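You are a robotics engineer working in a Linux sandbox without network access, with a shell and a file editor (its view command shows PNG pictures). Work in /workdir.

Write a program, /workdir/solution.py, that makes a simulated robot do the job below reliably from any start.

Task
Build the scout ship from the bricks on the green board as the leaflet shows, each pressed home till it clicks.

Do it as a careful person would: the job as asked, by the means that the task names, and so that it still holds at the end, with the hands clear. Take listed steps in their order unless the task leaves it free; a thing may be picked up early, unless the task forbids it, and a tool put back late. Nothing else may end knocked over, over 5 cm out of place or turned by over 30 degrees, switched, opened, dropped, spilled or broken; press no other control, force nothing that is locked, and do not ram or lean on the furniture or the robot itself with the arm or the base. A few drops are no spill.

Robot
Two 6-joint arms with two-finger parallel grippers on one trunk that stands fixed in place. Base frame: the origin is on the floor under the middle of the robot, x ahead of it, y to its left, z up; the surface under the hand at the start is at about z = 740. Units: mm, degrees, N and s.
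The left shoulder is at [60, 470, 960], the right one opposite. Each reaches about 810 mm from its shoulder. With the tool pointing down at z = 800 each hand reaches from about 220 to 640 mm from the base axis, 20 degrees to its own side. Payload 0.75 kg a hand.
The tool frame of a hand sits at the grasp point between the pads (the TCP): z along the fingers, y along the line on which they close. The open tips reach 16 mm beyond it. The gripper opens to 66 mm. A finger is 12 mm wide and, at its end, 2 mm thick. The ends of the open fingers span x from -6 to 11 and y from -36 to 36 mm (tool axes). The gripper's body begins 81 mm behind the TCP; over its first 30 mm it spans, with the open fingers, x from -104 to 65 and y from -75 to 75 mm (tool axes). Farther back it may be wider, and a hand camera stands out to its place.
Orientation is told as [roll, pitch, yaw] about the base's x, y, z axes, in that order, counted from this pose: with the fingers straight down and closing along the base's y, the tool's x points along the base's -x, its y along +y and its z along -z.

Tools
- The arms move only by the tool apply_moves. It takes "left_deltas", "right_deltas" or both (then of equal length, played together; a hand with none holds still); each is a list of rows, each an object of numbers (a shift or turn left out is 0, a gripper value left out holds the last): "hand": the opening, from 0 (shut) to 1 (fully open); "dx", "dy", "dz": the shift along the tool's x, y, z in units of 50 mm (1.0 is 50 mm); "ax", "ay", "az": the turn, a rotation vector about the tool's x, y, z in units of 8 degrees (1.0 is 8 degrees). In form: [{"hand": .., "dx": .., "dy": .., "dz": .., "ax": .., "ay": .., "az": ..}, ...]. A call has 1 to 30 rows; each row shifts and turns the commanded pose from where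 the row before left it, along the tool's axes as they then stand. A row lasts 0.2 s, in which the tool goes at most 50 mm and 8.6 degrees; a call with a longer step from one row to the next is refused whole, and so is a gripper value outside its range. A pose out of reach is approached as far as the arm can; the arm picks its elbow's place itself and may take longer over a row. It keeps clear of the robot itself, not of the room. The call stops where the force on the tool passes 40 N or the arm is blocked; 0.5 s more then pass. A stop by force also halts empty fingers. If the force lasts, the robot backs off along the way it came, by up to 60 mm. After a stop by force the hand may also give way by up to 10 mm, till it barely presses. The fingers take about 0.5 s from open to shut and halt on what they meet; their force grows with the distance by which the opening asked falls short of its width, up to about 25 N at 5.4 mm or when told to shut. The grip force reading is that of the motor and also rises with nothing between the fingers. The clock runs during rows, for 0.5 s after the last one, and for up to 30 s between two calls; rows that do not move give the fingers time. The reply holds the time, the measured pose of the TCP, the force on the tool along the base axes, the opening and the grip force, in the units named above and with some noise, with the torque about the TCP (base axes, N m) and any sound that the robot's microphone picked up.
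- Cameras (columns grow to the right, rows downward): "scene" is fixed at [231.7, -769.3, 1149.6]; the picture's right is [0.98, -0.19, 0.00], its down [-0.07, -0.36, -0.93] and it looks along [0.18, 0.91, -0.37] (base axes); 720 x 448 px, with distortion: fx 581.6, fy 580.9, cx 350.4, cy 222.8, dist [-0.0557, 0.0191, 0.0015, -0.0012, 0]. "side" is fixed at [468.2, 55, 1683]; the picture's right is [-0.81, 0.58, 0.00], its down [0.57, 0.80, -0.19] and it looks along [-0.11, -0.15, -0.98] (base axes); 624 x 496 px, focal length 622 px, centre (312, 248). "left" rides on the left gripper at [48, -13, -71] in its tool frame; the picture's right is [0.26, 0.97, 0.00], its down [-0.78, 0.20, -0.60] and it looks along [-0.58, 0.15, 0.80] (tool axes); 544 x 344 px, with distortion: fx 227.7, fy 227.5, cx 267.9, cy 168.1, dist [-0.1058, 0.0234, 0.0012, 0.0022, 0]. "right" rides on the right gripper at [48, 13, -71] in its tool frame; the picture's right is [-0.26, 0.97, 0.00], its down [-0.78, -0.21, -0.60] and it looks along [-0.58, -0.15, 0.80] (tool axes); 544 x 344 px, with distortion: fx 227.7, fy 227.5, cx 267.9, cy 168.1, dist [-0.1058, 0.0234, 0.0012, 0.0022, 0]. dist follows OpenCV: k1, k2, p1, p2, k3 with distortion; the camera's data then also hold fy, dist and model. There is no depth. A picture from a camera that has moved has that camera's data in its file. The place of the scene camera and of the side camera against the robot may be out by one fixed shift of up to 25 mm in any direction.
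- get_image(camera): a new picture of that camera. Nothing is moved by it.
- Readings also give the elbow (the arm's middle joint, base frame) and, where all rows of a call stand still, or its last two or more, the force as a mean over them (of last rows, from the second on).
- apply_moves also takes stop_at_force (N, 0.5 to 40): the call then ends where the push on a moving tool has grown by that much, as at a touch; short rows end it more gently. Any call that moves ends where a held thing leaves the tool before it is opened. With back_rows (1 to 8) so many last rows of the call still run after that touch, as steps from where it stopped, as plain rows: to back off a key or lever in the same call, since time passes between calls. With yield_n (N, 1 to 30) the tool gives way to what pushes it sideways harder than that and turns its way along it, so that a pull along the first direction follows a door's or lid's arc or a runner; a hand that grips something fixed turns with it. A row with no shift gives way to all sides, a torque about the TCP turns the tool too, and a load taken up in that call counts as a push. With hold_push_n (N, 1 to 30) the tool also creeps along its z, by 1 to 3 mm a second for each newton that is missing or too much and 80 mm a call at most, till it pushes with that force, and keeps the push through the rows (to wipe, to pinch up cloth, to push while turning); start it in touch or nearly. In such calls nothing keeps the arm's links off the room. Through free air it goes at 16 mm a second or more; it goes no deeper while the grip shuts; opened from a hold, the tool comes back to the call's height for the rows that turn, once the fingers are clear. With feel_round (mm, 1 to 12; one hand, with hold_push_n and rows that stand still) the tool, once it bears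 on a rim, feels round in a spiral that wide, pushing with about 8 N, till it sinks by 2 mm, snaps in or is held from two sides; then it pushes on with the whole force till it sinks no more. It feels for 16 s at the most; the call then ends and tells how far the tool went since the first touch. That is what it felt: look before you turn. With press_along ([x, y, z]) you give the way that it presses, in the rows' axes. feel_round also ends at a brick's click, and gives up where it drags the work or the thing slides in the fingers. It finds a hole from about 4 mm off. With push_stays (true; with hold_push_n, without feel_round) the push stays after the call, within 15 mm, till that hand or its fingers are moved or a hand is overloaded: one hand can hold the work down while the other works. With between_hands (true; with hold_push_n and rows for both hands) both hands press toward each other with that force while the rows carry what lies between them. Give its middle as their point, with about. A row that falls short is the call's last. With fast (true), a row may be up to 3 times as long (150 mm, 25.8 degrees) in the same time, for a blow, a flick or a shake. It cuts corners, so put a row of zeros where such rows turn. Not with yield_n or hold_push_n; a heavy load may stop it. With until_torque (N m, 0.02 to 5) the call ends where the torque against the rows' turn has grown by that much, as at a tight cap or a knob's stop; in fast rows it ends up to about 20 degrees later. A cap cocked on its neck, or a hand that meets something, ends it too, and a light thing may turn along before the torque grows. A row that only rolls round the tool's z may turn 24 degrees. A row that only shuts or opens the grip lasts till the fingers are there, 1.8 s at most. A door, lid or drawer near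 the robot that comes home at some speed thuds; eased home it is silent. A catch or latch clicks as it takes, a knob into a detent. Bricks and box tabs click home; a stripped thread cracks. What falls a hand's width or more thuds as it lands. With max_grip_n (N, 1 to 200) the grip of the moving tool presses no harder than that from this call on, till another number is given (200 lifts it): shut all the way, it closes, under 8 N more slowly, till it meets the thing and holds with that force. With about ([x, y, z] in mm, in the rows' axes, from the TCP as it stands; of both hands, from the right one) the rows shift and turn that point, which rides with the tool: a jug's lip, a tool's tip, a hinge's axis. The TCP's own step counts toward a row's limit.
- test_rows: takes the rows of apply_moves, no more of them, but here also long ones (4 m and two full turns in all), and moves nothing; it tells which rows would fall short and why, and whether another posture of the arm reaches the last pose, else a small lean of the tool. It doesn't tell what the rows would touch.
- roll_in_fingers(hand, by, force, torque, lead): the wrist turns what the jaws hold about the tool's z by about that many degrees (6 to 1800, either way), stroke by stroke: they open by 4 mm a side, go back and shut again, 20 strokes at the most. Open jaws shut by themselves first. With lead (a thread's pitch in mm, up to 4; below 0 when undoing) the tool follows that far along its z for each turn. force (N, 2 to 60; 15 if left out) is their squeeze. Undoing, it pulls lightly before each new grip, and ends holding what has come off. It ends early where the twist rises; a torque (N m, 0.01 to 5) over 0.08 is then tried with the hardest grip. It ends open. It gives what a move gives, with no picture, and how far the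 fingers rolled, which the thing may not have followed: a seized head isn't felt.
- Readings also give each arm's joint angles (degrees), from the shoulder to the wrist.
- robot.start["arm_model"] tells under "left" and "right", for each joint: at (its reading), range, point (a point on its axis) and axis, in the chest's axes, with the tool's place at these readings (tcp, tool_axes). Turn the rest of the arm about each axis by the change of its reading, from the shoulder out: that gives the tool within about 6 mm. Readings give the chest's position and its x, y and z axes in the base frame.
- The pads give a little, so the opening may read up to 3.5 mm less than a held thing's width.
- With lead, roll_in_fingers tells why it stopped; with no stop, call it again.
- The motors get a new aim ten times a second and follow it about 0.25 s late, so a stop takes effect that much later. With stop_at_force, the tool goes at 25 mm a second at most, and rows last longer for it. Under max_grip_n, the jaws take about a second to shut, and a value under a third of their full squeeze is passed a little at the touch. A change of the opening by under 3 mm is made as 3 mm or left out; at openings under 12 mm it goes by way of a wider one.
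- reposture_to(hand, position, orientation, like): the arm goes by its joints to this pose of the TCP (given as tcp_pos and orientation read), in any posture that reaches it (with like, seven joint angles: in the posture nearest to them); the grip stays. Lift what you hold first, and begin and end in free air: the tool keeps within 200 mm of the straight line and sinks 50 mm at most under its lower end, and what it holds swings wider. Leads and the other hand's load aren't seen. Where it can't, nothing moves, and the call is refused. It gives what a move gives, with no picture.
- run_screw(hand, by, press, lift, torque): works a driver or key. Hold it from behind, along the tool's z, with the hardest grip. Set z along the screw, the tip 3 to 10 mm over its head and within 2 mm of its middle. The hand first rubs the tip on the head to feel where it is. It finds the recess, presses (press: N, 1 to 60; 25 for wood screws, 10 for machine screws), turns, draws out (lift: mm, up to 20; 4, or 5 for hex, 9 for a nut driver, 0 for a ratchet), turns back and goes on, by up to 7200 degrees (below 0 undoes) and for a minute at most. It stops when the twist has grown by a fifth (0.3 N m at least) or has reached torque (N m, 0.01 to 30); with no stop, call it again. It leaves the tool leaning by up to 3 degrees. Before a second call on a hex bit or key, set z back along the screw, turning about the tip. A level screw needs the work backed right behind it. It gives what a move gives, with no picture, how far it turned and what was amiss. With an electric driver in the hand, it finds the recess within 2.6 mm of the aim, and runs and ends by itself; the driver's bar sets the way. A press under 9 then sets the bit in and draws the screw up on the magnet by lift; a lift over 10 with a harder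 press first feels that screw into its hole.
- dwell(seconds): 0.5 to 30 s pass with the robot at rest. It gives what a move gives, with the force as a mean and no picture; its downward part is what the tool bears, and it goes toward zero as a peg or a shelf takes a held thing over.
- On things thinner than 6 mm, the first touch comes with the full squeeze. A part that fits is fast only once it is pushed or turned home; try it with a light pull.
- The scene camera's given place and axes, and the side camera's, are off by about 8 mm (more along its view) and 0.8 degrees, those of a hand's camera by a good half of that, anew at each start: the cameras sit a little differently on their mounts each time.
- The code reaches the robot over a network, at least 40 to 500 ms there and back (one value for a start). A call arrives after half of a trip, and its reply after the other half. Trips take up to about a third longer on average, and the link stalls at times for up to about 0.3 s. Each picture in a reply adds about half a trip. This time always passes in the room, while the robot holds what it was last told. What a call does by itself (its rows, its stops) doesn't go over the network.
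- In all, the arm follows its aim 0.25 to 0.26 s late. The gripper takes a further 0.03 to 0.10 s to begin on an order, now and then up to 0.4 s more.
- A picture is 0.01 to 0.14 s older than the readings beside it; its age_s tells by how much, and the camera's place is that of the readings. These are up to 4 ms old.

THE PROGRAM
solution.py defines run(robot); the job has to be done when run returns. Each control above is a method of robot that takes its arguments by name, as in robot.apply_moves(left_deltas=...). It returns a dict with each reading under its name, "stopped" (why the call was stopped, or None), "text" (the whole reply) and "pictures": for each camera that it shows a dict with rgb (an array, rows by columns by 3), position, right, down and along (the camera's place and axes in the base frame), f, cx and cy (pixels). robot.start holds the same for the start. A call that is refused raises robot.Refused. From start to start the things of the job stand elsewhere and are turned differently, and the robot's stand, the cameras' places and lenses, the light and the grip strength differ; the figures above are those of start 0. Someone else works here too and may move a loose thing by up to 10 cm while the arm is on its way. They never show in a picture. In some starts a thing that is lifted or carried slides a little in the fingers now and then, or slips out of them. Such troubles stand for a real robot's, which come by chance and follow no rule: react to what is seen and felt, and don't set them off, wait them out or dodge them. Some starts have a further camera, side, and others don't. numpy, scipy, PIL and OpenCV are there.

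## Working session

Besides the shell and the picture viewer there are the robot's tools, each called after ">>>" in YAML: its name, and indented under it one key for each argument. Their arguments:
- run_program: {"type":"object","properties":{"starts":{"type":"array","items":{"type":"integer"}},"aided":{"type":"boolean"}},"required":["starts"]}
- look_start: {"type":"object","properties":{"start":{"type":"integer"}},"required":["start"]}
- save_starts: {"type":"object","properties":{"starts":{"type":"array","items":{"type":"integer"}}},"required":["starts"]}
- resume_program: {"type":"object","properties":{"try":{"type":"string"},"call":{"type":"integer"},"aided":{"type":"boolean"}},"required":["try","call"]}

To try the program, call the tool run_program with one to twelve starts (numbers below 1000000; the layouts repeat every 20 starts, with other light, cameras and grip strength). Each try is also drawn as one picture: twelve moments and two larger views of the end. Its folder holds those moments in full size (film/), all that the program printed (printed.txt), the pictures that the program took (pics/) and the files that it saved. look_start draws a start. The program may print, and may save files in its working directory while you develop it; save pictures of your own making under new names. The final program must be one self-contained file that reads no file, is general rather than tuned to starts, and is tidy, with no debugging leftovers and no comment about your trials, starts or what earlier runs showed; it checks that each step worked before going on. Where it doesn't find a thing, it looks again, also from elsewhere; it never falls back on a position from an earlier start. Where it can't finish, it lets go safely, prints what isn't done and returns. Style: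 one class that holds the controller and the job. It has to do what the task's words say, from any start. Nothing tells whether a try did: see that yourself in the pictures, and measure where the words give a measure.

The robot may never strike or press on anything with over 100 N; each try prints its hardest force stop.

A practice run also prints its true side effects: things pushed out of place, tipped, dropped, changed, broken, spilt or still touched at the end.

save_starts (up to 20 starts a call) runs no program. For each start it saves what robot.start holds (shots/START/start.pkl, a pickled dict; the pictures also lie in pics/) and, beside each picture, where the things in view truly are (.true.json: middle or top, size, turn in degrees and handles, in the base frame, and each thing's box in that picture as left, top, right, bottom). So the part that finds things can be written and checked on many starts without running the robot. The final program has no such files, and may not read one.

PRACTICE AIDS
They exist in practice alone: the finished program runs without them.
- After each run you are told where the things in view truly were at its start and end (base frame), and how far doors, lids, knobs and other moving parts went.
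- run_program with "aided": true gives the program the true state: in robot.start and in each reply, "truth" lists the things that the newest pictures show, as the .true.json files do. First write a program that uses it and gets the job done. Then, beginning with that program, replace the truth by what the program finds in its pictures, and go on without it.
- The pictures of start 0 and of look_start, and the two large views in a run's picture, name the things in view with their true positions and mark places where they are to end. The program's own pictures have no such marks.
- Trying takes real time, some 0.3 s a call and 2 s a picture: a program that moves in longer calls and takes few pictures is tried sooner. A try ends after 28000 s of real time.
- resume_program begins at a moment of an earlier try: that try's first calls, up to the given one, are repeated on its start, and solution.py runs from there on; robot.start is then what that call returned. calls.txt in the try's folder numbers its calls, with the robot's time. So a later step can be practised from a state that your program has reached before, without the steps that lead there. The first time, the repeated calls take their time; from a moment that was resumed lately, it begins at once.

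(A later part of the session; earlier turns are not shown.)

```bash
cd /workdir; cat src/c_belief.py src/e_room.py
```

```text
# ---------------------------------------------------------------- where the hands, the board and the plate are

TABLE_TOP, BOARD_TOP, PLATE_THICKNESS = 740., 748., 3.2
BOARD_HALF, MAT_HALF, PLATE_HALF = np.array([200., 110.]), np.array([194., 103.9]), np.array([40., 32.])
# One Kalman filter holds, for each hand, its joint offsets, a fixed shift, the error of its camera
# mount and a drift that is forgotten as the arm moves; and x, y and heading of the board and the plate.
PART = {"left": slice(0, 21), "right": slice(21, 42), "board": slice(42, 45), "plate": slice(45, 48)}
DRIFT = np.repeat([.7, .3], 3)
LEVEL = {"board": BOARD_TOP, "plate": BOARD_TOP + PLATE_THICKNESS}


def new_belief():
    hand = np.r_[.7, .7, .7, 2.5, 1.5, 2.5, 3, 3, 3, .4, .4, .4, .3, .3, .3, DRIFT]
    return Record(mean=np.zeros(48), spread=np.diag(np.r_[hand, hand, np.ones(6)] ** 2), mount=dict(MOUNT),
                  known=set(), last={})


def tool_pose(mean, hand, joints):
    """Where the tool truly is when the motors read these angles."""
    errors = mean[PART[hand]]
    pose = forward(hand, joints + errors[:6])
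    return frame(turn(errors[18:]) @ pose[:3, :3], pose[:3, 3] + errors[6:9] + errors[15:18])


def joints_for(mean, hand, pose):
    """The motor angles that truly bring the tool to a pose, or None."""
    errors = mean[PART[hand]]
    joints = backward(hand, frame(turn(-errors[18:]) @ pose[:3, :3], pose[:3, 3] - errors[6:9] - errors[15:18]))
    return None if joints is None else joints - errors[:6]


def camera_pose(belief, view, mean=None):
    mean = belief.mean if mean is None else mean
    return tool_pose(mean, view.hand, view.joints) @ belief.mount[view.hand] @ moved(mean[PART[view.hand]][9:15])


def slab_pose(mean, name):
    x, y, heading = mean[PART[name]]
    return frame(about_z(heading), (x, y, LEVEL[name]))


def set_slab(belief, name, place, spread):
    part = PART[name]
    belief.mean[part] = place
    belief.spread[part, :] = belief.spread[:, part] = 0
    belief.spread[part, part] = np.diag(np.square(spread))
    belief.known.add(name)


def age(belief, view):
    """Lets the belief loosen by how far the hand has gone since its last picture."""
    now = forward(view.hand, view.joints)
    step = step_between(belief.last.get(view.hand, now), now)
    belief.last[view.hand] = now
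    keep = np.exp(-(np.linalg.norm(step[:3]) + np.linalg.norm(step[3:]) + 2) / 250)
    drift = np.arange(48)[PART[view.hand]][15:]
    belief.mean[drift] *= keep
    belief.spread[drift, :] *= keep
    belief.spread[:, drift] *= keep
    belief.spread[drift, drift] += (1 - keep ** 2) * DRIFT ** 2
    for name, creep in (("board", [.1, .1, .02]), ("plate", [.2, .2, .2])):
        belief.spread[PART[name], PART[name]] += np.diag(np.square(creep))


def plate_edges(eye):
    return slab_edges(PLATE_HALF, (.4, -1.2), eye, 2, 1.)


def plate_shift(belief, view, ship):
    """The small shift and turn by which a picture shows the plate to have been nudged."""
    to_camera, plate = inverse(camera_pose(belief, view)), slab_pose(belief.mean, "plate")
    eye = inverse(to_camera @ plate)[:3, 3]
    marks = [(plate_edges(eye), view.hidden)] + ([(ship_edges(ship, eye), view.handful)] if ship else [])
    shifts = np.vstack([ground_grid((0, 0), (half, half), cell, 0.).reshape(-1, 3)
                        for half, cell in ((4, .5), (15, 1))])
    options = []
    for angle in np.arange(-9, 9.1, 1.5):
        seen = to_camera @ plate @ frame(about_z(angle))
        score = sum(edge_support(view, seen, edges, shifts @ to_camera[:3, :3].T, hidden) for edges, hidden in marks)
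        score -= .5 * np.log1p(np.square(shifts).sum(1) + angle ** 2)
        options.append((score.max(), *shifts[score.argmax(), :2], angle))
    return np.array(max(options)[1:])


def absorb(belief, view, names, reaches, ship):
    """Corrects the belief by the edges of the named slabs and the ship; returns how well each slab fits."""
    def seen(mean, name):
        return inverse(camera_pose(belief, view, mean)) @ slab_pose(mean, name)

    mean, sureness = belief.mean.copy(), np.linalg.inv(belief.spread)
    lever, fits = {}, {}
    for name in names:
        lever[name] = np.zeros((6, 48))
        for i in np.r_[PART[view.hand], PART[name]]:
            lever[name][:, i] = step_between(seen(mean, name), seen(mean + .01 * np.eye(48)[i], name)) / .01
    for reach in reaches:
        matrix, vector = sureness.copy(), sureness @ (belief.mean - mean)
        for name in names:
            pose = seen(mean, name)
            eye = inverse(pose)[:3, 3]
            if name == "board":
                edges, image = slab_edges(MAT_HALF, (0, 0), eye, 5, 2.), view.green
            else:
                edges, image = plate_edges(eye), view.grey
            fits[name] = edge_terms(view, image, pose, edges, reach, .07, view.hidden)
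            terms = [fits[name]]
            if name == "plate" and ship and reach <= 3:
                terms.append(edge_terms(view, view.tones, pose, ship_edges(ship, eye), reach, 10, view.handful))
            matrix += lever[name].T @ sum(t.matrix for t in terms) @ lever[name]
            vector += lever[name].T @ sum(t.vector for t in terms)
        mean += np.linalg.solve(matrix, vector)
    belief.mean, belief.spread = mean, np.linalg.inv(matrix)
    return fits


def map_ground(view, board, plate):
    """Adds where a picture shows the mat and the plate, how bright the plate is and how warm the table's colour."""
    view.on_mat, view.on_plate, on_table = np.zeros((3, *view.bright.shape), np.float32)
    paint_slab(view.on_plate, view, inverse(view.pose) @ plate, PLATE_HALF + 3)
    paint_slab(view.on_mat, view, inverse(view.pose) @ board, MAT_HALF - 1)
    paint_slab(on_table, view, inverse(view.pose) @ board @ shifted(y=-40), BOARD_HALF + [100, 40])
    paint_slab(on_table, view, inverse(view.pose) @ board, BOARD_HALF + 8, 0)
    view.on_mat *= 1 - view.on_plate
    bare = view.bright[(view.on_plate > view.hidden) & (view.green < .15)]
    view.plate_bright = np.median(bare) + .25 if len(bare) else 0
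    warmth = (view.red - view.blue)[(on_table > view.hidden) & ~view.glaring]
    view.table_warmth = np.clip(np.median(warmth), .22, .38) if len(warmth) > 500 else .3


def ground_grid(centre, half, cell, level):
    xs, ys = (np.arange(-h, h + .1, cell) + c for c, h in zip(centre, half))
    return np.stack(np.broadcast_arrays(xs[None, :], ys[:, None], level), -1)


def on_ground(belief, view, image, grid):
    """A picture's map laid out on points of the table, and where the picture shows these."""
    points = carry(inverse(camera_pose(belief, view)), grid)
    pixels = project(view, points)
    shown = (sample(view.hidden, pixels, 1) < .1) & (points[..., 2] > .55 * np.linalg.norm(points, axis=-1))
    return sample(image, pixels) * shown, shown


def best_rectangle(votes, grid, half, band):
    """Score, x, y and heading of the rectangle that holds the most votes and has the fewest around it."""
    cell = grid[0, 1, 0] - grid[0, 0, 0]
    size = cell * np.ceil((np.hypot(*half) + band) / cell)
    patch, found = ground_grid((0, 0), (size, size), cell, 0.), []
    for heading in range(0, 180, 3):
        distance = box_distance(patch @ about_z(heading), half)
        kernel = ((distance < 0) * 2. - (distance < band)).astype(np.float32)
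        score = cv2.filter2D(votes.astype(np.float32), -1, kernel, borderType=cv2.BORDER_CONSTANT)
        at = np.unravel_index(score.argmax(), score.shape)
        found.append((score[at] / (distance < 0).sum(), *grid[at][:2], heading))
    return max(found)


def greenness(view):
    """+1 on the mat, -1 off it."""
    return np.clip((view.green - .15) / .06, -1, 1)


def find_board(belief, views):
    grid = ground_grid((420, 0), (400, 650), 5, BOARD_TOP)
    maps = [on_ground(belief, view, np.maximum(greenness(view), -.7), grid) for view in views]
    votes = sum(m for m, _ in maps) / np.maximum(sum(shown for _, shown in maps), 1)
    score, x, y, heading = best_rectangle(votes, grid, MAT_HALF, 30)
    far_side = about_z(heading)[:2, 1] @ [x, y] > 0
    return score, (x, y, heading if far_side else heading - 180)


def find_plate(belief, views):
    """The score and the place of the plate-sized patch on the board that is most nearly all grey."""
    board = slab_pose(belief.mean, "board")
    grid = ground_grid(board[:2, 3], (250, 250), 2.5, LEVEL["plate"])
    maps = []
    for view in views:
        grey = (np.hypot(view.red, view.blue - .02) < .15) & (view.bright > -.8)
        vivid = np.hypot(view.red, view.blue) > .65
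        maps.append(on_ground(belief, view, np.select([grey, vivid], [1, 0], -1).astype(np.float32), grid))
    votes = sum(m for m, _ in maps) / np.maximum(sum(shown for _, shown in maps), 1)
    votes[carry(inverse(board), grid)[..., 1] > BOARD_HALF[1]] = 0
    score, *place = best_rectangle(votes, grid, PLATE_HALF, 8)
    return score, place

# ---------------------------------------------------------------- room for the hands

PAD = np.array([4.55, 0, TIP])
BODY = np.array([[x, y, z] for x, half, levels in (
    (-112, 24, (-85, -150)), (-70, 24, (-85,)), (65, 25, (-68, -90)), (28, 75, (-75, -111)), (-28, 75, (-75, -111)),
    (-33, 60, (-40,)), (27, 60, (-40,)), (-45, 45, (-220,)), (45, 45, (-220,)))
    for y in np.linspace(-half, half, 5) for z in levels], float)
STAND_FRONT, STAND_TOP = 185., 838.
LOWEST_ANGLES = np.array([-100., -40, 22, -85, 18, -170])
HIGHEST_ANGLES = np.array([100., 68, 150, 85, 122, 170])
PITCHES = (0, 12, -12, 24, -24, 32, -32, 38, -38, 44, -44, 50, -50)


def hand_points(opening):
    """Points on the hand (tool axes), and the room that each needs beyond what the fingertips need."""
    corners = np.vstack([finger_points(opening, side, (0, 3, 6, 10, 15, 22, 30, 40)) for side in (-1, 1)])
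    points = np.vstack([corners, corners.reshape(-1, 2, 2, 3).mean(1).reshape(-1, 3), BODY])
    return points, np.minimum(.07 * (TIP - points[:, 2]), 7)


def brick_box(shape, pose):
    half = np.r_[shape.half, (HEIGHT + STUD_HEIGHT) / 2]
    return Record(pose=pose @ shifted(z=half[2]), half=half, rounding=0.)


def box_clearance(room, points):
    return np.min([box_distance(carry(inverse(box.pose), points), box.half) - box.rounding for box in room.boxes]
                  + [np.full(points.shape[:-1], np.inf)], 0)


def clearance(room, points):
    """The distance of points from the table, the board, the leaflet behind it, the robot's stand and the boxes."""
    x, z = points[..., 0], points[..., 2]
    gaps = [z - TABLE_TOP, np.maximum(x - STAND_FRONT, z - STAND_TOP), box_clearance(room, points)]
    if room.board is not None:
        on_board = carry(inverse(room.board), points)
        gaps.append(box_distance(on_board + 4 * UP, np.r_[BOARD_HALF, 4]))
        gaps.append(.85 * (BOARD_HALF[1] + 18 + .6 * (z - TABLE_TOP) - on_board[..., 1]))
    return np.min(gaps, 0)


def hand_clearance(room, poses, opening):
    points, slack = hand_points(opening)
    return (clearance(room, np.array([carry(pose, points) for pose in poses])) - slack).min()


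def strain(joints):
    """0 for an easy posture, more toward the arm's limits, and infinite beyond them."""
    if joints is None or (joints < LOWEST_ANGLES).any() or (joints > HIGHEST_ANGLES).any():
        return np.inf
    return np.square(np.maximum(16 - np.minimum(joints - LOWEST_ANGLES, HIGHEST_ANGLES - joints), 0)).sum() / 8


def in_steps(hand, stops, pace, swing=8.):
    """Joint angles from the first stop on through the others, at most so many mm and degrees of the tool apart."""
    path = []
    for first, last in zip(stops, stops[1:]):
        count, excess = 1, 1.
        while excess >= 1:
            count = int(np.ceil(count * excess))
            leg = np.linspace(first, last, count + 1)
            poses = [forward(hand, joints) for joints in leg]
            steps = np.array([step_between(a, b) for a, b in zip(poses, poses[1:])])
            excess = max(np.linalg.norm(steps[:, :3], axis=1).max() / pace,
                         np.linalg.norm(steps[:, 3:], axis=1).max() / swing) * 1.0001
        path += list(leg[1:])
    return path


def grip_at(point, closing, approach):
    """The tool's pose that puts the middle between its fingertips on a point."""
    axes = np.c_[np.cross(closing, approach), closing, approach]
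    return frame(axes, point - axes @ PAD)


def upright_grips(shape):
    """Ways to hold a brick by its long sides for building, with the fingertips clear of the studs below it."""
    for pitch, side in product((0, 8, -8, 15, -15, 22, -22), (1, -1)):
        point, closing = np.array([.8, 0, 4.6 + 4.6 * abs(np.sin(np.radians(pitch)))]), np.array([0., side, 0.])
        yield Record(pose=grip_at(point, closing, about_y(pitch) @ -UP), closing=closing, width=2 * shape.half[1],
                     cost=abs(pitch))


def any_grips(shape, pose, rolls):
    """Ways to hold a brick that lies anyhow; a roll leans the fingers toward one of the two faces they take."""
    down = -pose[2, :3]
    for axis, side, pitch, roll, depth in product((0, 1), (1, -1), PITCHES, rolls, (1.5, 0, -1.5)):
        closing = np.eye(3)[axis] * side
        if abs(closing @ down) > .6:
            continue
        approach = turn(pitch * closing) @ unit(down - closing * (closing @ down))
        point = MIDDLE
        if shape.sloped:
            point = np.array([0, 0, 2.5] if axis == 0 else [-1.5, 0, 4.2])
            if axis == 0 and abs(approach[1]) < .55:
                continue
        lean = turn(roll * np.cross(closing, approach))
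        yield Record(pose=grip_at(point + depth * approach, lean @ closing, lean @ approach), closing=closing,
                     width=2 * shape.half[axis], cost=.2 * abs(pitch) + 2 * abs(roll) + 3 * (1.5 - depth)
                     + 20 * abs(closing @ down) + 10 * (shape.sloped > axis))


def crowding(gap):
    """The cost of passing things this closely."""
    return 3 * max(3 - gap, 0) ** 2 if gap > .5 else np.inf


def pressings(shape, axes):
    """Openings and poses (brick frame) for pressing a brick home with a tool at this attitude: first with a
    fingertip on each row of studs, then with shut fingers toward one corner after the other."""
    columns = shape.studs[:, 0]
    low_edge = np.array([-4.8 * np.sign(axes[2, 0]) * (abs(axes[2, 0]) > .07), 0, 0])
    toward = np.sign((axes @ low_edge)[0])
    rear, front = columns.min(), columns.max()
    for opening, x, y in ((6, columns.mean(), 0), (0, rear, 2.6), (0, front, -2.6), (0, rear, -2.6), (0, front, 2.6)):
        x = columns[np.abs(columns - x - toward).argmin()] + .8 * toward if toward else max(x, 6 - shape.half[0])
        yield opening, frame(axes, [x, y, HEIGHT + STUD_HEIGHT] - axes @ (PAD + low_edge))


def topple(shape, axes):
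    """For a brick let go at this attitude, free to roll about y: the angle it falls through, and its lead on
    the attitude from which it would fall the other way."""
    points = (shape.hull - MIDDLE + np.array([1.3, 0, .5]) * shape.sloped) @ axes.T
    angles = np.radians(np.arange(-120, 121, 2))
    heights = (np.outer(np.sin(angles), points[:, 0]) - np.outer(np.cos(angles), points[:, 2])).max(1)
    way = 1 if heights[61] < heights[59] else -1
    fall = np.argmax(np.diff(heights[60::way]) > 0)
    return 2 * way * fall, 2 * np.argmax(np.diff(heights[60 + way * fall::-way]) < 0) - 2 * fall


def releases(shape, in_hand):
    """Ways to let go of a held brick on level ground at the origin, those that leave it most upright first."""
    points, slack = hand_points(FULL_OPENING / 2)
    options = []
    for pitch in PITCHES:
        tool = frame(about_y(pitch) @ DOWN)
        tool = shifted(*-carry(tool @ in_hand, MIDDLE)) @ tool
        foot = carry(tool @ in_hand, shape.hull)[:, 2].min()
        drop = max(1 + foot - (carry(tool, points)[:, 2] - slack).min(), 0)
        fall, lead = topple(shape, (tool @ in_hand)[:3, :3])
        rest = resting(shape, frame(about_y(fall)) @ tool @ in_hand, 0)[0]
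        upright = tilt_of(rest) < 20
        if drop < 4:
            options.append(Record(tool=shifted(z=drop - foot) @ tool, rest=rest, upright=upright, cost=(
                .2 * abs(pitch) + 4 * drop + .5 * abs(fall) + 2 * max(22 - lead, 0)
                + (not upright) * (60 + tilt_of(rest)))))
    return sorted(options, key=lambda option: option.cost)


def free_spots(room):
    """Places on the mat and on the table before the robot, with the room that a brick would have there."""
    spots = ground_grid((420, 0), (150, 420), 12, BOARD_TOP).reshape(-1, 3)
    on_board = carry(inverse(room.board), spots)
    rim = box_distance(on_board, BOARD_HALF)
    spots[rim > 0, 2] = TABLE_TOP
    gaps = np.min([box_clearance(room, spots + 3 * UP), np.abs(rim) + 10 * (rim < 0),
                   BOARD_HALF[1] - 30 - on_board[:, 1]], 0)
    keep = (gaps > 24) & ((rim < 0) | (np.abs(spots[:, 1]) < 130))
    return spots[keep], gaps[keep]
```

```bash
cd /workdir; sed -n 1,380p src/f_job.py
```

```text
# ---------------------------------------------------------------- the job

# The leaflet's steps: colour, kind, place on the plate, layer and the way the brick faces.
STEPS = [("white", "2x4", -16, 0, 0, 0), ("yellow", "2x2", 8, 0, 0, 0), ("orange", "slope", 24, 0, 0, 0),
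         ("blue", "slope", -16, 16, 0, 90), ("blue", "slope", -16, -16, 0, -90), ("white", "2x3", -20, 0, 1, 0),
         ("black", "slope", 0, 0, 1, 0), ("red", "slope", -24, 0, 2, 0)]
PARKED = {"left": frame(DOWN, (300, 400, 1000)), "right": frame(DOWN, (300, -400, 1000))}
# For each joint: how far it trails its aim by friction and by weight (degrees), and its stiffness (N m a radian).
FRICTION = np.array([.15, .9, .25, .15, .25, .15])
SAG = np.array([0, 1.25, .3, 0, .05, 0])
STIFFNESS = np.array([50., 300, 250, 115, 115, 60])
# Places round a seat at which to feel for the studs, and the push for a brick that covers so many studs.
SEEKING = ((0, 0), (.7, .6), (-.7, -.6), (0, 0), (-.8, .7), (.8, -.7), (0, 0), (1.4, 0), (-1.4, 0))
SEEKING_BACKED = ((-.6, 0), (-.8, .7), (-.8, -.7), (-.6, 0), (-1.6, 0), (.5, 0), (-.3, 0), (-.8, -1.3), (-.8, 1.3))
PRESSING = {4: 30, 6: 35, 8: 39}
# How far off to look for an edge (pixels), in each round of fitting a picture.
COARSE, FINE = (25, 16, 10, 6, 4, 3, 2, 2), (9, 6, 4, 3, 2, 2)
# The odds, in square mm of outline, from which the pictures leave no doubt about a brick's kind.
SURE = 80


def make_part(number):
    """A step of the leaflet; its brick is backed if it lies against an earlier one of its layer."""
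    colour, kind, x, y, layer, heading = STEPS[number]
    shape, backed = SHAPES[kind], any(earlier[4] == layer for earlier in STEPS[:number])
    return Record(colour=colour, shape=shape, seat=frame(about_z(heading), (x, y, layer * HEIGHT)), backed=backed,
                  studs=2 * round(shape.half[0] / 4), places=cycle(SEEKING_BACKED if backed else SEEKING),
                  attempts=0, misses=0)


class ShipBuilder:
    """Moves the arms, keeps track of what lies where, and builds. A step that goes amiss raises RuntimeError."""

    def __init__(self, robot):
        self.robot, self.now = robot, robot.start
        self.troubles = (RuntimeError, ValueError, robot.Refused)
        self.belief = new_belief()
        self.aim = {hand: self.joints(hand) for hand in HANDS}
        self.sag = {hand: SAG.copy() for hand in HANDS}
        self.mat, self.views_taken = {}, dict.fromkeys(HANDS, 0)
        self.loose, self.built, self.held = [], [], None
        self.active, self.last_seen, self.missing = HANDS[0], None, None
        self.clicks, self.adrift, self.plate_lost = 0, False, False

    # ------------------------------------------------------------ readings

    def hear(self, reply):
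        self.now = {**self.now, **reply}
        self.clicks += any(line.startswith("heard") and "click" in line for line in reply["text"].splitlines())

    def joints(self, hand):
        roll, pitch, yaw = self.now[hand + "_orientation"]
        return backward(hand, frame(about_z(yaw) @ about_y(pitch) @ about_x(roll) @ DOWN, self.now[hand + "_tcp_pos"]))

    def tool(self, hand):
        return tool_pose(self.belief.mean, hand, self.joints(hand))

    def opening(self, hand):
        return self.now[hand + "_grip_width"]

    def reach(self, hand, pose):
        return joints_for(self.belief.mean, hand, pose)

    def slab(self, name):
        return slab_pose(self.belief.mean, name)

    def on_plate(self, point):
        return box_distance(carry(inverse(self.slab("plate")), point), PLATE_HALF) < 3

    def on_table(self, point):
        """Whether a point is on the part of the table that lies between the robot's stand and the leaflet."""
        place = carry(inverse(self.slab("board")), point)
        return point[0] > STAND_FRONT and abs(place[0]) < 380 and place[1] < BOARD_HALF[1] + 15

    def room(self, but=None):
        """What the hands have to keep clear of: the board, and boxes round the plate and all bricks but one."""
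        boxes = [brick_box(part.shape, self.slab("plate") @ part.seat) for part in self.built]
        if "plate" in self.belief.known:
            boxes.append(Record(pose=self.slab("plate"), half=np.r_[PLATE_HALF, STUD_HEIGHT], rounding=0.))
        for brick in self.loose:
            if brick is not but and brick.pose is not None:
                boxes.append(brick_box(brick.shape, brick.pose))
            elif brick is not but:
                boxes.append(Record(pose=shifted(*brick.centre), half=np.array([1., 1., 0.]) * (
                    9 if brick.colour == "white" else 3), rounding=10.))
        return Record(board=self.slab("board") if "board" in self.belief.known else None, boxes=boxes)

    # ------------------------------------------------------------ motion

    def send(self, hand, aims, grip=None, **options):
        """Plays these motor aims, one a row."""
        first_aim = [self.aim[hand]]
        poses = [forward(hand, joints) for joints in first_aim + in_steps(hand, first_aim + aims, 49, 8.5)]
        rows = [dict(zip(("dx", "dy", "dz", "ax", "ay", "az"), (step_between(a, b) / np.repeat([50, 8], 3)).tolist()))
                for a, b in zip(poses, poses[1:])]
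        if grip is not None:
            rows[0]["hand"] = min(grip / FULL_OPENING, 1.)
        for first in range(0, len(rows), 30):
            self.hear(self.robot.apply_moves(**{hand + "_deltas": rows[first:first + 30]}, **options))
            if self.now["stopped"]:
                self.aim[hand], self.adrift = self.joints(hand), True
                return False
        self.aim[hand] = aims[-1]
        return True

    def drive(self, hand, goals, pace=40., grip=None, free=True):
        """Takes the joints through these angles, with each motor's aim leading by its sag and friction."""
        here, aims = self.joints(hand), []
        lag = here - self.aim[hand]
        for joints in in_steps(hand, [here] + goals, pace):
            moving = np.abs(joints - here) > .03
            lag = np.where(moving, self.sag[hand] - FRICTION * np.sign(joints - here), lag)
            aims.append(joints - lag)
            here = joints
        if not self.send(hand, aims, grip):
            raise RuntimeError(f"the {hand} hand was stopped on its way")
        if free:
            self.sag[hand] += (.4 if pace > 10 else .2) * moving * np.clip(self.joints(hand) - goals[-1], -1, 1)

    def rest(self, hand):
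        """Takes the lead off the motors, so that the arm creeps no farther."""
        self.send(hand, [self.joints(hand) - self.sag[hand]])

    def anchor(self, hand):
        """Gives the arm, in free air, an absolute aim that keeps it where it is."""
        aim = self.joints(hand) - self.sag[hand]
        pose = forward(hand, aim)
        yaw, pitch, roll = Rotation.from_matrix(pose[:3, :3] @ DOWN).as_euler("ZYX", degrees=True).tolist()
        self.hear(self.robot.reposture_to(hand=hand, position=pose[:3, 3].tolist(), orientation=[roll, pitch, yaw],
                                          like=self.now[hand + "_joint angles"]))
        self.aim[hand], self.adrift = aim, False

    def raised(self, hand, joints, height):
        """A posture with the tool at least this high, drawn toward the shoulder if need be."""
        pose = forward(hand, joints)
        rise = max(height - pose[2, 3], 0)
        inward = unit((SHOULDER[hand] - pose[:3, 3]) * [1, 1, 0])
        options = [backward(hand, shifted(*rise * (UP + share * inward)) @ pose) for share in (0, .3, .6, 1)]
        return next((option for option in options if strain(option) < np.inf), joints)

    def travel(self, hand, goal, grip=None):
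        """Takes the hand from one free posture to another, as high as it needs to clear everything."""
        if goal is None:
            raise RuntimeError(f"the {hand} hand can't reach")
        room, here = self.room(), self.joints(hand)
        opening = max(self.opening(hand), grip or 0)

        def leeway(path):
            poses = [tool_pose(self.belief.mean, hand, joints) for joints in path]
            gap = hand_clearance(room, poses, opening)
            if self.held is None or self.held.hand != hand:
                return gap
            load = carry(self.held.pose, self.held.shape.points[::2])
            return min(gap, clearance(room, np.array([carry(pose, load) for pose in poses])).min())

        needed = min(20, leeway([here]) - 1, leeway([goal]) - 1)
        for height in (0, 798, 812, 835, 870, 920, 980):
            stops = [self.raised(hand, here, height), self.raised(hand, goal, height), goal]
            stops = [b for a, b in zip([here] + stops, stops) if np.abs(b - a).max() > .01] or [goal]
            if leeway(in_steps(hand, [here] + stops, 12)) >= needed:
                return self.drive(hand, stops, grip=grip)
        raise RuntimeError(f"the {hand} hand has no free way")

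    def park(self, hand):
        if np.linalg.norm(self.tool(hand)[:3, 3] - PARKED[hand][:3, 3]) > 40:
            self.travel(hand, backward(hand, PARKED[hand]))

    def use(self, hand):
        self.park(HANDS[hand == "left"])
        self.active = hand

    def go(self, hand, pose, pace=15., free=True):
        """A short straight move of the tool."""
        goal = self.reach(hand, pose)
        if goal is None:
            raise RuntimeError(f"the {hand} hand can't reach")
        self.drive(hand, [goal], pace, free=free)

    def back_off(self, hand):
        self.go(hand, self.tool(hand) @ shifted(z=-24), 8, not self.adrift)
        if self.adrift:
            self.anchor(hand)

    def settle(self, hand, pose, within, tries):
        """Moves the tool to a pose till it is there within so many mm sideways and a few in height."""
        for _ in range(tries):
            miss = carry(self.tool(hand), PAD) - carry(pose, PAD)
            if np.hypot(*miss[:2]) < within and abs(miss[2]) < 2.5:
                return
            self.go(hand, pose, 5)

    def bend_for(self, hand, force):
        """How far the motors' aims have to lead for the fingertips to push with this force."""
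        postures = self.joints(hand) + .01 * np.vstack([np.zeros(6), np.eye(6)])
        tips = np.array([carry(forward(hand, joints), PAD) for joints in postures])
        levers = (tips[1:] - tips[0]) / np.radians(.01) / 1000
        return np.degrees(levers @ force / STIFFNESS)

    def set_fingers(self, hand, width, **options):
        self.hear(self.robot.apply_moves(**{hand + "_deltas": [{"hand": min(width / FULL_OPENING, 1.)}]}, **options))

    # ------------------------------------------------------------ looking

    def picture(self, hand):
        self.hear(self.robot.get_image(camera=hand))
        return make_view(self.now["pictures"][hand], hand, self.joints(hand), self.opening(hand))

    def prepare(self, view):
        balance(view, self.mat[view.hand])
        view.hidden = view.fingers = finger_mask(view, self.belief.mount[view.hand])
        return view

    def mount(self, hand):
        return self.belief.mount[hand] @ moved(self.belief.mean[PART[hand]][9:15])

    def look(self, hand, nudged=False):
        return self.digest(self.prepare(self.picture(hand)), nudged)

    def digest(self, view, nudged=False):
        """Corrects by a picture where the hand, the board, the loose bricks and the plate, maybe nudged, are."""
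        belief, hand = self.belief, view.hand
        self.views_taken[hand] += 1
        age(belief, view)
        view.handful = view.fingers.copy()
        if self.held is not None and self.held.hand == hand:
            cover(view.handful, view, carry(inverse(self.mount(hand)) @ self.held.pose, self.held.shape.hull), 5)
        self.place_view(view)
        unmoved = belief.mean[PART["plate"]].copy()
        if nudged:
            belief.mean[PART["plate"]] += plate_shift(belief, view, self.built)
            belief.spread[PART["plate"], PART["plate"]] += np.eye(3)
            self.place_view(view)
        names = [name for name in ("board", "plate") if name in belief.known]
        while names:
            before = belief.mean, belief.spread
            view.fits = absorb(belief, view, names, COARSE if self.views_taken[hand] < 5 else FINE, self.built)
            worst = min(names, key=lambda name: (view.fits[name].hits + 4) / (view.fits[name].free + 4))
            if view.fits[worst].hits + 4 > .45 * view.fits[worst].free:
                break
            belief.mean, belief.spread = before
            self.plate_lost |= worst == "plate" and view.fits[worst].free > 60
            names.remove(worst)
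        view.fitting = [name for name in names if view.fits[name].hits > max(30, .6 * view.fits[name].free)]
        if nudged and "plate" not in view.fitting:
            belief.mean[PART["plate"]] = unmoved
        self.place_view(view)
        if "plate" in belief.known:
            map_ground(view, self.slab("board"), self.slab("plate"))
            self.note_bricks(view)
        return view

    def masked(self, view, parts):
        """Where the fingers, the held brick and these parts of the ship cover a picture."""
        mask = view.handful.copy()
        for part in parts:
            points = carry(inverse(view.pose) @ self.seat(part), part.shape.hull)
            if points[:, 2].min() > 20:
                cover(mask, view, points, 4)
        return mask

    def place_view(self, view):
        view.pose = camera_pose(self.belief, view)
        view.hidden = self.masked(view, self.built)

    def list_brick(self, colour, centre, distance, count, shape=None):
        """Lists a loose brick that was seen from so far away, so many times."""
        self.loose.append(Record(colour=colour, centre=centre, distance=distance, count=count, shape=shape, pose=None,
                                 kinds=KINDS[colour] if shape is None else [shape.kind], odds=0, seen_by=set()))
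        return self.loose[-1]

    def strike(self, brick):
        self.loose = [other for other in self.loose if other is not brick]

    def doubt_bricks(self):
        """Makes every loose brick due for a new inspection."""
        for brick in self.loose:
            brick.seen_by = set()

    def note_bricks(self, view):
        """Adds the bricks that a picture shows to the list, and strikes those that have gone."""
        shown = []
        for colour in KINDS:
            for centre in colour_blobs(view, colour):
                distance = np.linalg.norm(centre - view.pose[:3, 3])
                if distance > 400 or not self.on_table(centre):
                    continue
                if colour in COLOURLESS and colour != self.missing and self.on_plate(centre):
                    continue
                near = [brick for brick in self.loose if brick.colour == colour and not any(brick is b for b in shown)
                        and np.linalg.norm((brick.centre - centre)[:2]) < 8 + max(distance, brick.distance) / 20]
                brick = min(near, key=lambda b: np.linalg.norm(b.centre - centre), default=None)
                if brick is None:
                    brick = self.list_brick(colour, centre, distance, 0)
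                elif brick.pose is None and distance < brick.distance:
                    brick.centre, brick.distance = centre, distance
                brick.count += 1
                shown.append(brick)

        def gone(brick):
            if any(brick is b for b in shown) or not in_plain_view(view, brick.centre, max(.9 * brick.distance, 200)):
                return False
            return (any(b.colour == brick.colour and np.linalg.norm(b.centre - brick.centre) < 30 for b in shown)
                    or blob_pixel(make_sighting(view, brick.colour, brick.centre, 12)) is None)

        self.loose = [brick for brick in self.loose if not gone(brick)]

    def viewpoint(self, hand, target, height, unlike=(), ahead=(25, 0, 55, 90)):
        """A posture near the present one that shows a point from this height, from another side than these views."""
        room, here, options = self.room(), self.joints(hand), []
        outward = unit((target - SHOULDER[hand]) * [1, 1, 0])
        for heading, (rank, offset), lean in product(range(0, 360, 15), enumerate(ahead), (0, 15, 30)):
            axes = turn(lean * np.cross(outward, UP)) @ about_z(heading) @ DOWN
            pose = frame(axes, target - axes @ [-offset, 0, height])
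            joints = self.reach(hand, pose)
            cost = strain(joints)
            if cost < np.inf:
                eye = (pose @ MOUNT[hand])[:3, 3]
                apart = min((angle_between(eye - target, view.pose[:3, 3] - target) for view in unlike), default=90)
                cost += 10 * rank + lean + .08 * np.abs(joints - here).max() + 4 * max(42 - apart, 0)
                options.append((cost, joints, pose))
        for _, joints, pose in sorted(options, key=lambda option: option[0]):
            if hand_clearance(room, [pose], FULL_OPENING) > 12:
                return joints
        raise RuntimeError(f"the {hand} hand has no place to look from")

    def look_at(self, hand, target, height, unlike=(), nudged=False):
        self.use(hand)
        self.travel(hand, self.viewpoint(hand, target, height, unlike), None if self.held else FULL_OPENING)
        return self.look(hand, nudged)

    @staticmethod
    def nearer_hand(point):
        return HANDS[int(point[1] < 0)]

    def locate_board(self):
        """Finds the cameras' mounts and the board from high above, looking from elsewhere till all is found."""
        views = []
        for x, y in ((280, 130), (330, 260), (370, 40), (250, 20)):
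            for hand, side in zip(HANDS, (1, -1)):
                self.use(hand)
                self.travel(hand, backward(hand, frame(DOWN, (x, side * y, 1030))), FULL_OPENING)
                view = self.picture(hand)
                mat, share = mat_colour(view.rgb)
                balance(view, mat)
                mount = fit_mount(view) if share > .03 else None
                if mount is not None:
                    self.mat[hand], self.belief.mount[hand] = mat, mount
                    views.append(self.prepare(view))
            if len(self.mat) == len(HANDS):
                score, place = find_board(self.belief, views)
                set_slab(self.belief, "board", place, (15, 15, 4))
                if score > .65 and any(["board" in self.digest(view).fitting for view in views]):
                    return
        raise RuntimeError("the green board wasn't found")

    def locate_plate(self):
        """Finds the plate on the board, anew if it has been moved, and turned the way that its ship shows."""
        former = self.belief.mean[PART["plate"]][2]
        for x, y in ((0, -40), (-110, -20), (110, -20), (0, 30), (0, -110)):
            self.belief.known.discard("plate")
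            target, views = carry(self.slab("board"), np.array([x, y, 0])), []
            for _ in range(2):
                views.append(self.look_at(self.nearer_hand(target), target, 150, views))
            score, (x, y, heading) = find_plate(self.belief, views)
            if score < .35:
                continue
            for half_turns in np.round((former - heading) / 180) + np.arange(2 if self.built else 1):
                set_slab(self.belief, "plate", (x, y, heading + 180 * half_turns), (8, 8, 5))
                view = self.look_at(self.active, self.slab("plate")[:3, 3], 90, nudged=True)
                if "plate" in view.fitting and (not self.built or self.showing(view, self.built) > .5):
                    self.plate_lost = False
                    return
        raise RuntimeError("the plate wasn't found")

    def get_bearings(self):
        """Finds the board and the plate, and learns how the arms stray from their readings."""
        for hand in HANDS:
            self.anchor(hand)
        self.locate_board()
        self.locate_plate()
```

```bash
cd /workdir; sed -n 381,740p src/f_job.py
```

```text
        self.last_seen = self.slab("plate")[:3, 3]
        for hand in (self.active, HANDS[self.active == "left"]):
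            views = []
            for _ in range(3):
                views.append(self.look_at(hand, self.slab("plate")[:3, 3], 90, views))

    def showing(self, view, parts):
        """The share of these parts' visible tops and slopes that has the right colour in a picture."""
        plate, shares = inverse(view.pose) @ self.slab("plate"), []
        for part in parts:
            points = carry(part.seat, part.shape.skin)
            pixels = project(view, carry(plate, points))[None]
            free = unblocked(points, inverse(plate)[:3, 3], self.built) & (sample(view.handful, pixels, 1)[0] < .1)
            shares += list(sample(evidence(view, part.colour, 0), pixels)[0][free] > 0)
        return np.mean(shares) if len(shares) > 5 else 0

    def survey(self, height=150):
        for x in (-220, 0, 200):
            target = carry(self.slab("board"), np.array([x, -50, 0]))
            target[0] = max(target[0], 280)
            self.look_at(self.nearer_hand(target), target, height)

    def top(self, part):
        return self.seat(part)[2, 3] + HEIGHT + STUD_HEIGHT

    def bears(self, part, point):
        """Whether a brick with its middle at this point may be lying on this part of the ship."""
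        return point[2] > self.top(part) and box_distance(carry(inverse(self.seat(part)), point), part.shape.half) < 5

    def sighting(self, view, colour, centre, radius):
        """A picture made ready for fitting a brick; of a ship that bears it, only what may mislead is masked."""
        if any(self.bears(part, centre) for part in self.built):
            misleading = [part for part in self.built if not self.bears(part, centre)
                          and (part.colour == colour or self.top(part) > centre[2])]
            view = Record(**{**vars(view), "hidden": self.masked(view, misleading)})
        return make_sighting(view, colour, centre, radius)

    def fit(self, brick, views):
        """Sets a loose brick's kind and pose from close pictures; returns by how much these beat the next best.

        The brick's odds tell by how much its kind beats any other that it might be.
        """
        used = [part.shape.kind for part in self.built if part.colour == brick.colour]
        shapes = [SHAPES[kind] for kind in [kind for kind in brick.kinds if kind not in used] or brick.kinds]
        radius = max(SHAPES[kind].radius for kind in KINDS[brick.colour])
        sightings = [self.sighting(view, brick.colour, brick.centre, radius + 8) for view in views]
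        centre = crossing(sightings, brick.centre[2])
        if centre is None or not self.on_table(centre):
            return None
        sightings = [self.sighting(view, brick.colour, centre, radius + 10) for view in views]
        sightings = [sighting for sighting in sightings if sighting.free.sum() > 500]
        rim = box_distance(carry(inverse(self.slab("board")), centre), BOARD_HALF)
        levels = [level for level, near in ((TABLE_TOP, rim > -2), (BOARD_TOP, rim < 6),
                                            (LEVEL["plate"] + STUD_HEIGHT, self.on_plate(centre))) if near]
        levels = list({self.top(part) for part in self.built if self.bears(part, centre)}) or levels
        may_lean = -8 < rim < radius + 4 or box_clearance(self.room(brick), centre) < radius + 4
        fits = [fit for shape in shapes for fit in fit_brick(shape, sightings, centre, levels, may_lean)]
        best = max(fits, key=lambda fit: fit.score)
        areas = colour_areas(best, sightings)
        if best.score < (90 if brick.colour == "white" else 37) or max(areas.values()) > 2.5 * areas[brick.colour]:
            return None
        brick.shape, brick.pose, brick.flat, brick.centre = best.shape, best.pose, best.flat, carry(best.pose, MIDDLE)
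        brick.odds = best.score - max((fit.score for fit in fits if fit.shape is not best.shape), default=-np.inf)
        brick.distance = 150
        return best.score - max((fit.score for fit in fits if fit.shape is not best.shape
                                 or turn_between(best.shape, best.pose, fit.pose) > 20), default=0)

    def inspect(self, brick, hand):
        """Looks at a brick from several sides till its pose is plain; False if no brick is there."""
        views = []
        while len(views) < 4:
            views.append(self.look_at(hand, brick.centre, 50, views))
            if not any(brick is other for other in self.loose):
                return False
            if len(views) > 1:
                lead = self.fit(brick, views)
                if lead is None or lead > 18:
                    break
        if lead is None:
            self.strike(brick)
            return False
        brick.seen_by.add(hand)
        self.loose = [other for other in self.loose
                      if other is brick or np.linalg.norm(other.centre - brick.centre) > 10]
        for other in self.loose:
            if other is not brick and other.pose is None and np.linalg.norm(other.centre - brick.centre) < 50:
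                self.fit(other, views)
        return True

    def search(self, colour):
        """Looks for a colour over the board and the table round it, from where a brick was last seen outward,
        and then on the ship. It pauses after each place, and goes over all three times, ever more closely."""
        board, around, self.missing = self.slab("board"), self.last_seen, colour
        targets = [carry(board, np.array([x, y, 0.])) for x in range(-260, 261, 130) for y in (-140, -45, 50)]
        targets = [np.maximum(target, [270, -np.inf, 0]) for target in [around] + targets]
        targets.sort(key=lambda target: np.linalg.norm(target - around))
        for height, count in ((110, 1), (110, 2), (80, 2)):
            for target in targets:
                views = []
                for _ in range(2 if target is targets[0] else count):
                    views.append(self.look_at(self.nearer_hand(target), target, height, views))
                yield target
            for part in reversed(self.built):
                yield self.list_brick(colour, carry(self.seat(part), MIDDLE + (HEIGHT + STUD_HEIGHT) * UP), 150, 1)
            self.tip_off(around)
            self.doubt_bricks()

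    def find(self, part):
        """A closely inspected loose brick for this part of the ship; in doubt about its kind, the likelier of two."""
        seat, search = self.seat(part)[:3, 3], self.search(part.colour)

        def odds(brick):
            return brick.odds if brick.shape is part.shape else -brick.odds

        for _ in range(80):
            bricks = [brick for brick in self.loose if brick.colour == part.colour]
            likely = [brick for brick in bricks if not brick.seen_by or odds(brick) > SURE]
            if likely:
                brick = min(likely, key=lambda b: np.linalg.norm(b.centre - seat) + 400 / b.count
                            + (0 if b.shape is part.shape else 300 if b.shape is None else 800))
                self.last_seen = brick.centre
                hand = min(HANDS, key=lambda h: max(np.linalg.norm((brick.centre - SHOULDER[h])[:2]) - 590, 0) * 10
                           + np.linalg.norm(seat - SHOULDER[h]))
                if (brick.seen_by or self.inspect(brick, hand)) and odds(brick) > SURE:
                    brick.kinds = [part.shape.kind]
                    return brick
            elif len(bricks) > 1 and max(map(odds, bricks)) > -SURE:
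                brick = max(bricks, key=odds)
                brick.kinds, brick.seen_by = [part.shape.kind], set()
            elif next(search, None) is None:
                break
        raise LookupError(f"no {part.colour} brick of the right kind was found")

    # ------------------------------------------------------------ planning

    def effort(self, hand, pose):
        """The strain of working at a pose and of coming to it from above and along the fingers."""
        return max(strain(self.reach(hand, p)) for p in (pose, shifted(z=30) @ pose, pose @ shifted(z=-30)))

    def picking(self, hand, room, pose, grip):
        """The cost of taking a brick that lies at this pose, and the opening to come in with."""
        cost = self.effort(hand, pose @ grip.pose)
        if cost == np.inf:
            return cost, None
        way = [pose @ grip.pose @ shifted(z=-back) for back in (0, 5, 11, 19, 30)]
        return min((cost + 14 - spare + crowding(hand_clearance(room, way, grip.width + spare)), grip.width + spare)
                   for spare in (14, 10, 6))

    def seat_grips(self, part, room):
        """The better grips, by either hand, for bringing a brick to its seat; the choice widens with each attempt."""
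        grips = []
        for hand, grip in product(HANDS, upright_grips(part.shape)):
            pose = self.seat(part) @ grip.pose
            cost = grip.cost + self.effort(hand, pose)
            if cost < np.inf:
                gap = min(hand_clearance(room, [pose], grip.width + spare) for spare in (2, 9))
                grips.append(Record(**{**vars(grip), "hand": hand, "cost": cost + crowding(gap + .5)}))
        limit = min((grip.cost for grip in grips), default=0) + 9.5 + 4 * max(part.attempts - 3, 0)
        return [grip for grip in grips if grip.cost < limit]

    def building_grip(self, shape, pose, grips, room, seen_by=HANDS):
        """The best of these grips for a brick that stands upright at this pose, or None."""
        best = None
        for grip, angle in product(sorted(grips, key=lambda grip: grip.cost), shape.alike):
            cost = grip.cost + 10 * (grip.hand not in seen_by)
            if best is None or cost < best.cost:
                turned = pose @ frame(about_z(angle))
                more, opening = self.picking(grip.hand, room, turned, grip)
                if cost + more < (np.inf if best is None else best.cost):
                    best = Record(**{**vars(grip), "cost": cost + more, "opening": opening, "brick_pose": turned})
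        return best

    def set_down_plan(self, hand, shape, in_hand, origin, grips, room):
        """Where and how to put a brick down so that it is nearer to being built in with these grips, or None."""
        spots, gaps = free_spots(room)

        def span(side):
            return np.linalg.norm((spots - SHOULDER[side])[:, :2], axis=1)

        builder = min(grips, key=lambda grip: grip.cost).hand if grips else hand
        costs = (.05 * np.linalg.norm(spots - origin, axis=1) + 1.5 * np.maximum(42 - gaps, 0)
                 + (20 if shape.kind in KINDS["white"] else 8) * (spots[:, 2] < BOARD_TOP)
                 + sum(.3 * np.maximum(np.abs(span(side) - 470) - 70, 0) for side in (hand, builder)))
        chosen = []
        for index in np.argsort(costs):
            if len(chosen) < 6 and all(np.linalg.norm(spots[index] - spots[other]) > 30 for other in chosen):
                chosen.append(index)
        options, roll = [], self.joints(hand)[5]
        for release, index, heading in product(releases(shape, in_hand)[:6], chosen, range(0, 360, 20)):
            place = frame(about_z(heading), spots[index])
            joints = self.reach(hand, place @ release.tool)
            cost = release.cost + costs[index] + strain(joints)
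            if cost < np.inf:
                askew = abs(place[:3, 0] @ unit((spots[index] - SHOULDER[hand]) * [1, 1, 0]))
                options.append(Record(tool=place @ release.tool, rest=place @ release.rest, upright=release.upright,
                                      cost=cost + .01 * abs(joints[5] - roll) + 30 * askew * (not release.upright)))
        best = None
        for option in sorted(options, key=lambda option: option.cost)[:120]:
            if best is not None and option.cost > best.cost - 5:
                break
            way = [option.tool @ shifted(z=-back) for back in (0, 10, 20, 30)]
            option.cost += self.effort(hand, option.tool) + crowding(hand_clearance(room, way, FULL_OPENING / 2) + 2)
            if option.upright and option.cost < np.inf:
                onward = self.building_grip(shape, option.rest, grips, room)
                option.cost += 100 if onward is None else .3 * onward.cost
            if option.cost < (np.inf if best is None else best.cost):
                best = option
        return best

    def righting_grip(self, brick, grips, room, rolls):
        """The best grip for putting a brick down again, upright and in reach of these grips, or None."""
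        options = []
        for grip in any_grips(brick.shape, brick.pose, rolls):
            in_hand, ways = squared(inverse(grip.pose), grip.closing), None
            for hand in HANDS:
                cost, opening = self.picking(hand, room, brick.pose, grip)
                if cost < np.inf and (ways := ways or releases(brick.shape, in_hand)):
                    cost += grip.cost + 10 * (hand not in brick.seen_by)
                    options.append((cost + ways[0].cost, in_hand, Record(
                        **{**vars(grip), "cost": cost}, hand=hand, opening=opening, brick_pose=brick.pose)))
        best = None
        for least, in_hand, grip in sorted(options, key=lambda option: option[0])[:8]:
            if best is None or least < best.cost - 30:
                plan = self.set_down_plan(grip.hand, brick.shape, in_hand, brick.centre, grips, room)
                grip.cost += np.inf if plan is None else plan.cost
                if grip.cost < (np.inf if best is None else best.cost):
                    best = grip
        return best

    # ------------------------------------------------------------ handling a brick

    def take(self, brick, grip):
        """Grips a brick and lifts it; returns False if it sticks to the plate."""
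        hand, pose = grip.hand, grip.brick_pose
        self.use(hand)
        self.travel(hand, self.reach(hand, pose @ grip.pose @ shifted(z=-30)), grip.opening)
        self.go(hand, pose @ grip.pose @ shifted(z=-17), 7)
        sighting = self.sighting(self.look(hand), brick.colour, brick.centre, brick.shape.radius + 10)
        prior = (resting(brick.shape, pose, carry(pose, brick.shape.hull)[:, 2].min()) if brick.flat
                 else (pose, np.diag(np.repeat([1., 1.], 3) ** -2.)))
        pose = refine(brick.shape, [sighting], pose, prior)
        brick.seen_by = set()
        if likeness(brick.shape, sighting, inverse(sighting.camera) @ pose) < -40:
            brick.pose = None
            raise RuntimeError(f"the {brick.colour} brick isn't where it was")
        self.close_on(brick, pose, grip)
        return self.lift()

    def close_on(self, brick, pose, grip):
        """Shuts the fingers on a brick that lies at this pose, once they are at the right depth."""
        hand, goal, short = grip.hand, pose @ grip.pose, 1.3
        self.settle(hand, goal @ shifted(z=-12), 1.2, 3)
        for retries in range(4, -1, -1):
            self.go(hand, goal @ shifted(z=-short - 3.5), 4)
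            self.go(hand, goal @ shifted(z=-short), 3)
            for gripping in (False, True):
                if gripping:
                    self.rest(hand)
                    self.set_fingers(hand, 0, max_grip_n=4)
                miss = carry(inverse(goal) @ self.tool(hand), PAD) - PAD
                amiss = retries and not (-1.8 < miss[2] < 1.2 and np.hypot(*miss[:2]) < 2.5 + gripping)
                if amiss:
                    break
            if not amiss:
                break
            if gripping:
                self.set_fingers(hand, grip.opening)
            short += .6 * np.clip(miss[2], -2.5, 2.5)
        in_hand = inverse(self.tool(hand)) @ pose
        self.set_fingers(hand, 0, max_grip_n=200)
        if abs(self.opening(hand) + .8 - grip.width) > 1.3:
            self.set_fingers(hand, grip.opening)
            raise RuntimeError(f"the fingers didn't close squarely on the {brick.colour} brick")
        self.strike(brick)
        self.held = Record(hand=hand, colour=brick.colour, shape=brick.shape, width=grip.width,
                           pose=squared(in_hand, grip.closing))
        self.held.expected = self.held.pose

    def lift(self):
        """Lifts the gripped brick; if the plate comes along, it lowers both again and returns False."""
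        hand = self.held.hand
        start = self.tool(hand)
        self.go(hand, shifted(z=30) @ start, 10)
        view = self.look(hand)
        self.check_grip(view)
        if "plate" in view.fitting or not self.on_plate(carry(start @ self.held.pose, MIDDLE)):
            return True
        self.loose = [brick for brick in self.loose if brick.count > 1]
        for height, pace in ((10, 6), (3, 3), (0, 2)):
            self.go(hand, shifted(z=height) @ start, pace, False)
        return False

    def check_grip(self, view):
        """Measures how the brick sits between the fingers."""
        held = self.held
        if self.opening(held.hand) < held.width - 4:
            raise RuntimeError(f"the {held.colour} brick slipped out of the fingers")
        held.pose, held.score = fit_held(held.shape, view, self.mount(held.hand), held.expected)

    def let_go(self):
        """Opens the fingers, rocks them free if studs block them, and draws back; returns the loose brick."""
        held, hand = self.held, self.held.hand
        pose = self.tool(hand) @ held.pose
        self.held, self.last_seen = None, carry(pose, MIDDLE)
        brick = self.list_brick(held.colour, self.last_seen, 150, 5, held.shape)
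        self.set_fingers(hand, held.width + 9)
        pads = self.tool(hand) @ shifted(*PAD)
        for rock in (7, -7) * 5:
            if self.opening(hand) < held.width + 3:
                self.go(hand, shifted(z=5) @ pads @ frame(about_y(rock)) @ shifted(*-PAD), 3, False)
        self.back_off(hand)
        return brick

    def set_down(self, part):
        """Puts the held brick on a free spot, as upright as it can."""
        held, hand = self.held, self.held.hand
        self.use(hand)
        for _ in range(3):
            room, origin = self.room(), self.tool(hand)[:3, 3]
            plan = self.set_down_plan(hand, held.shape, held.pose, origin, self.seat_grips(part, room), room)
            if plan is None:
                raise RuntimeError(f"there is no place to put the {held.colour} brick")
            before = held.pose
            self.travel(hand, self.reach(hand, shifted(z=30) @ plan.tool))
            self.check_grip(self.look(hand))
            still_free = box_clearance(self.room(), carry(plan.rest, MIDDLE)) > 20
            if still_free and turn_between(held.shape, before, held.pose) < 8:
                break
        foot = [carry(plan.tool @ pose, held.shape.hull)[:, 2].min() for pose in (before, held.pose)]
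        for height, pace in ((12, 8), (4, 4), (0, 3)):
            self.go(hand, shifted(z=height + max(foot[0] - foot[1], 0)) @ plan.tool, pace, height > 0)
        self.let_go()

    # ------------------------------------------------------------ building

    def seat(self, part):
        return self.slab("plate") @ part.seat

    def look_at_ship(self, hand):
        view = self.look(hand, True)
        if "plate" not in view.fitting:
            self.plate_lost = True
            raise RuntimeError("the plate isn't where it was")
        return view

    def way_in(self, part):
        """The shift that takes the plate's middle and this part's seat well inside the board's rim."""
        board, ways = self.slab("board"), []
        for pose, margin in ((self.slab("plate"), 42), (self.seat(part), 30)):
            place = carry(inverse(board), pose[:3, 3])[:2]
            ways.append(board[:3, :2] @ (np.clip(place, margin - BOARD_HALF, BOARD_HALF - margin) - place))
        return max(ways, key=np.linalg.norm)

    def check_plate(self, part):
        """Looks where the plate lies, and makes sure that the board bears it under a push on this part's seat."""
        view = self.look_at_ship(self.held.hand)
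        if np.linalg.norm(self.way_in(part)) > 23:
            raise RuntimeError("the plate has got too near the board's rim")
        return view
```

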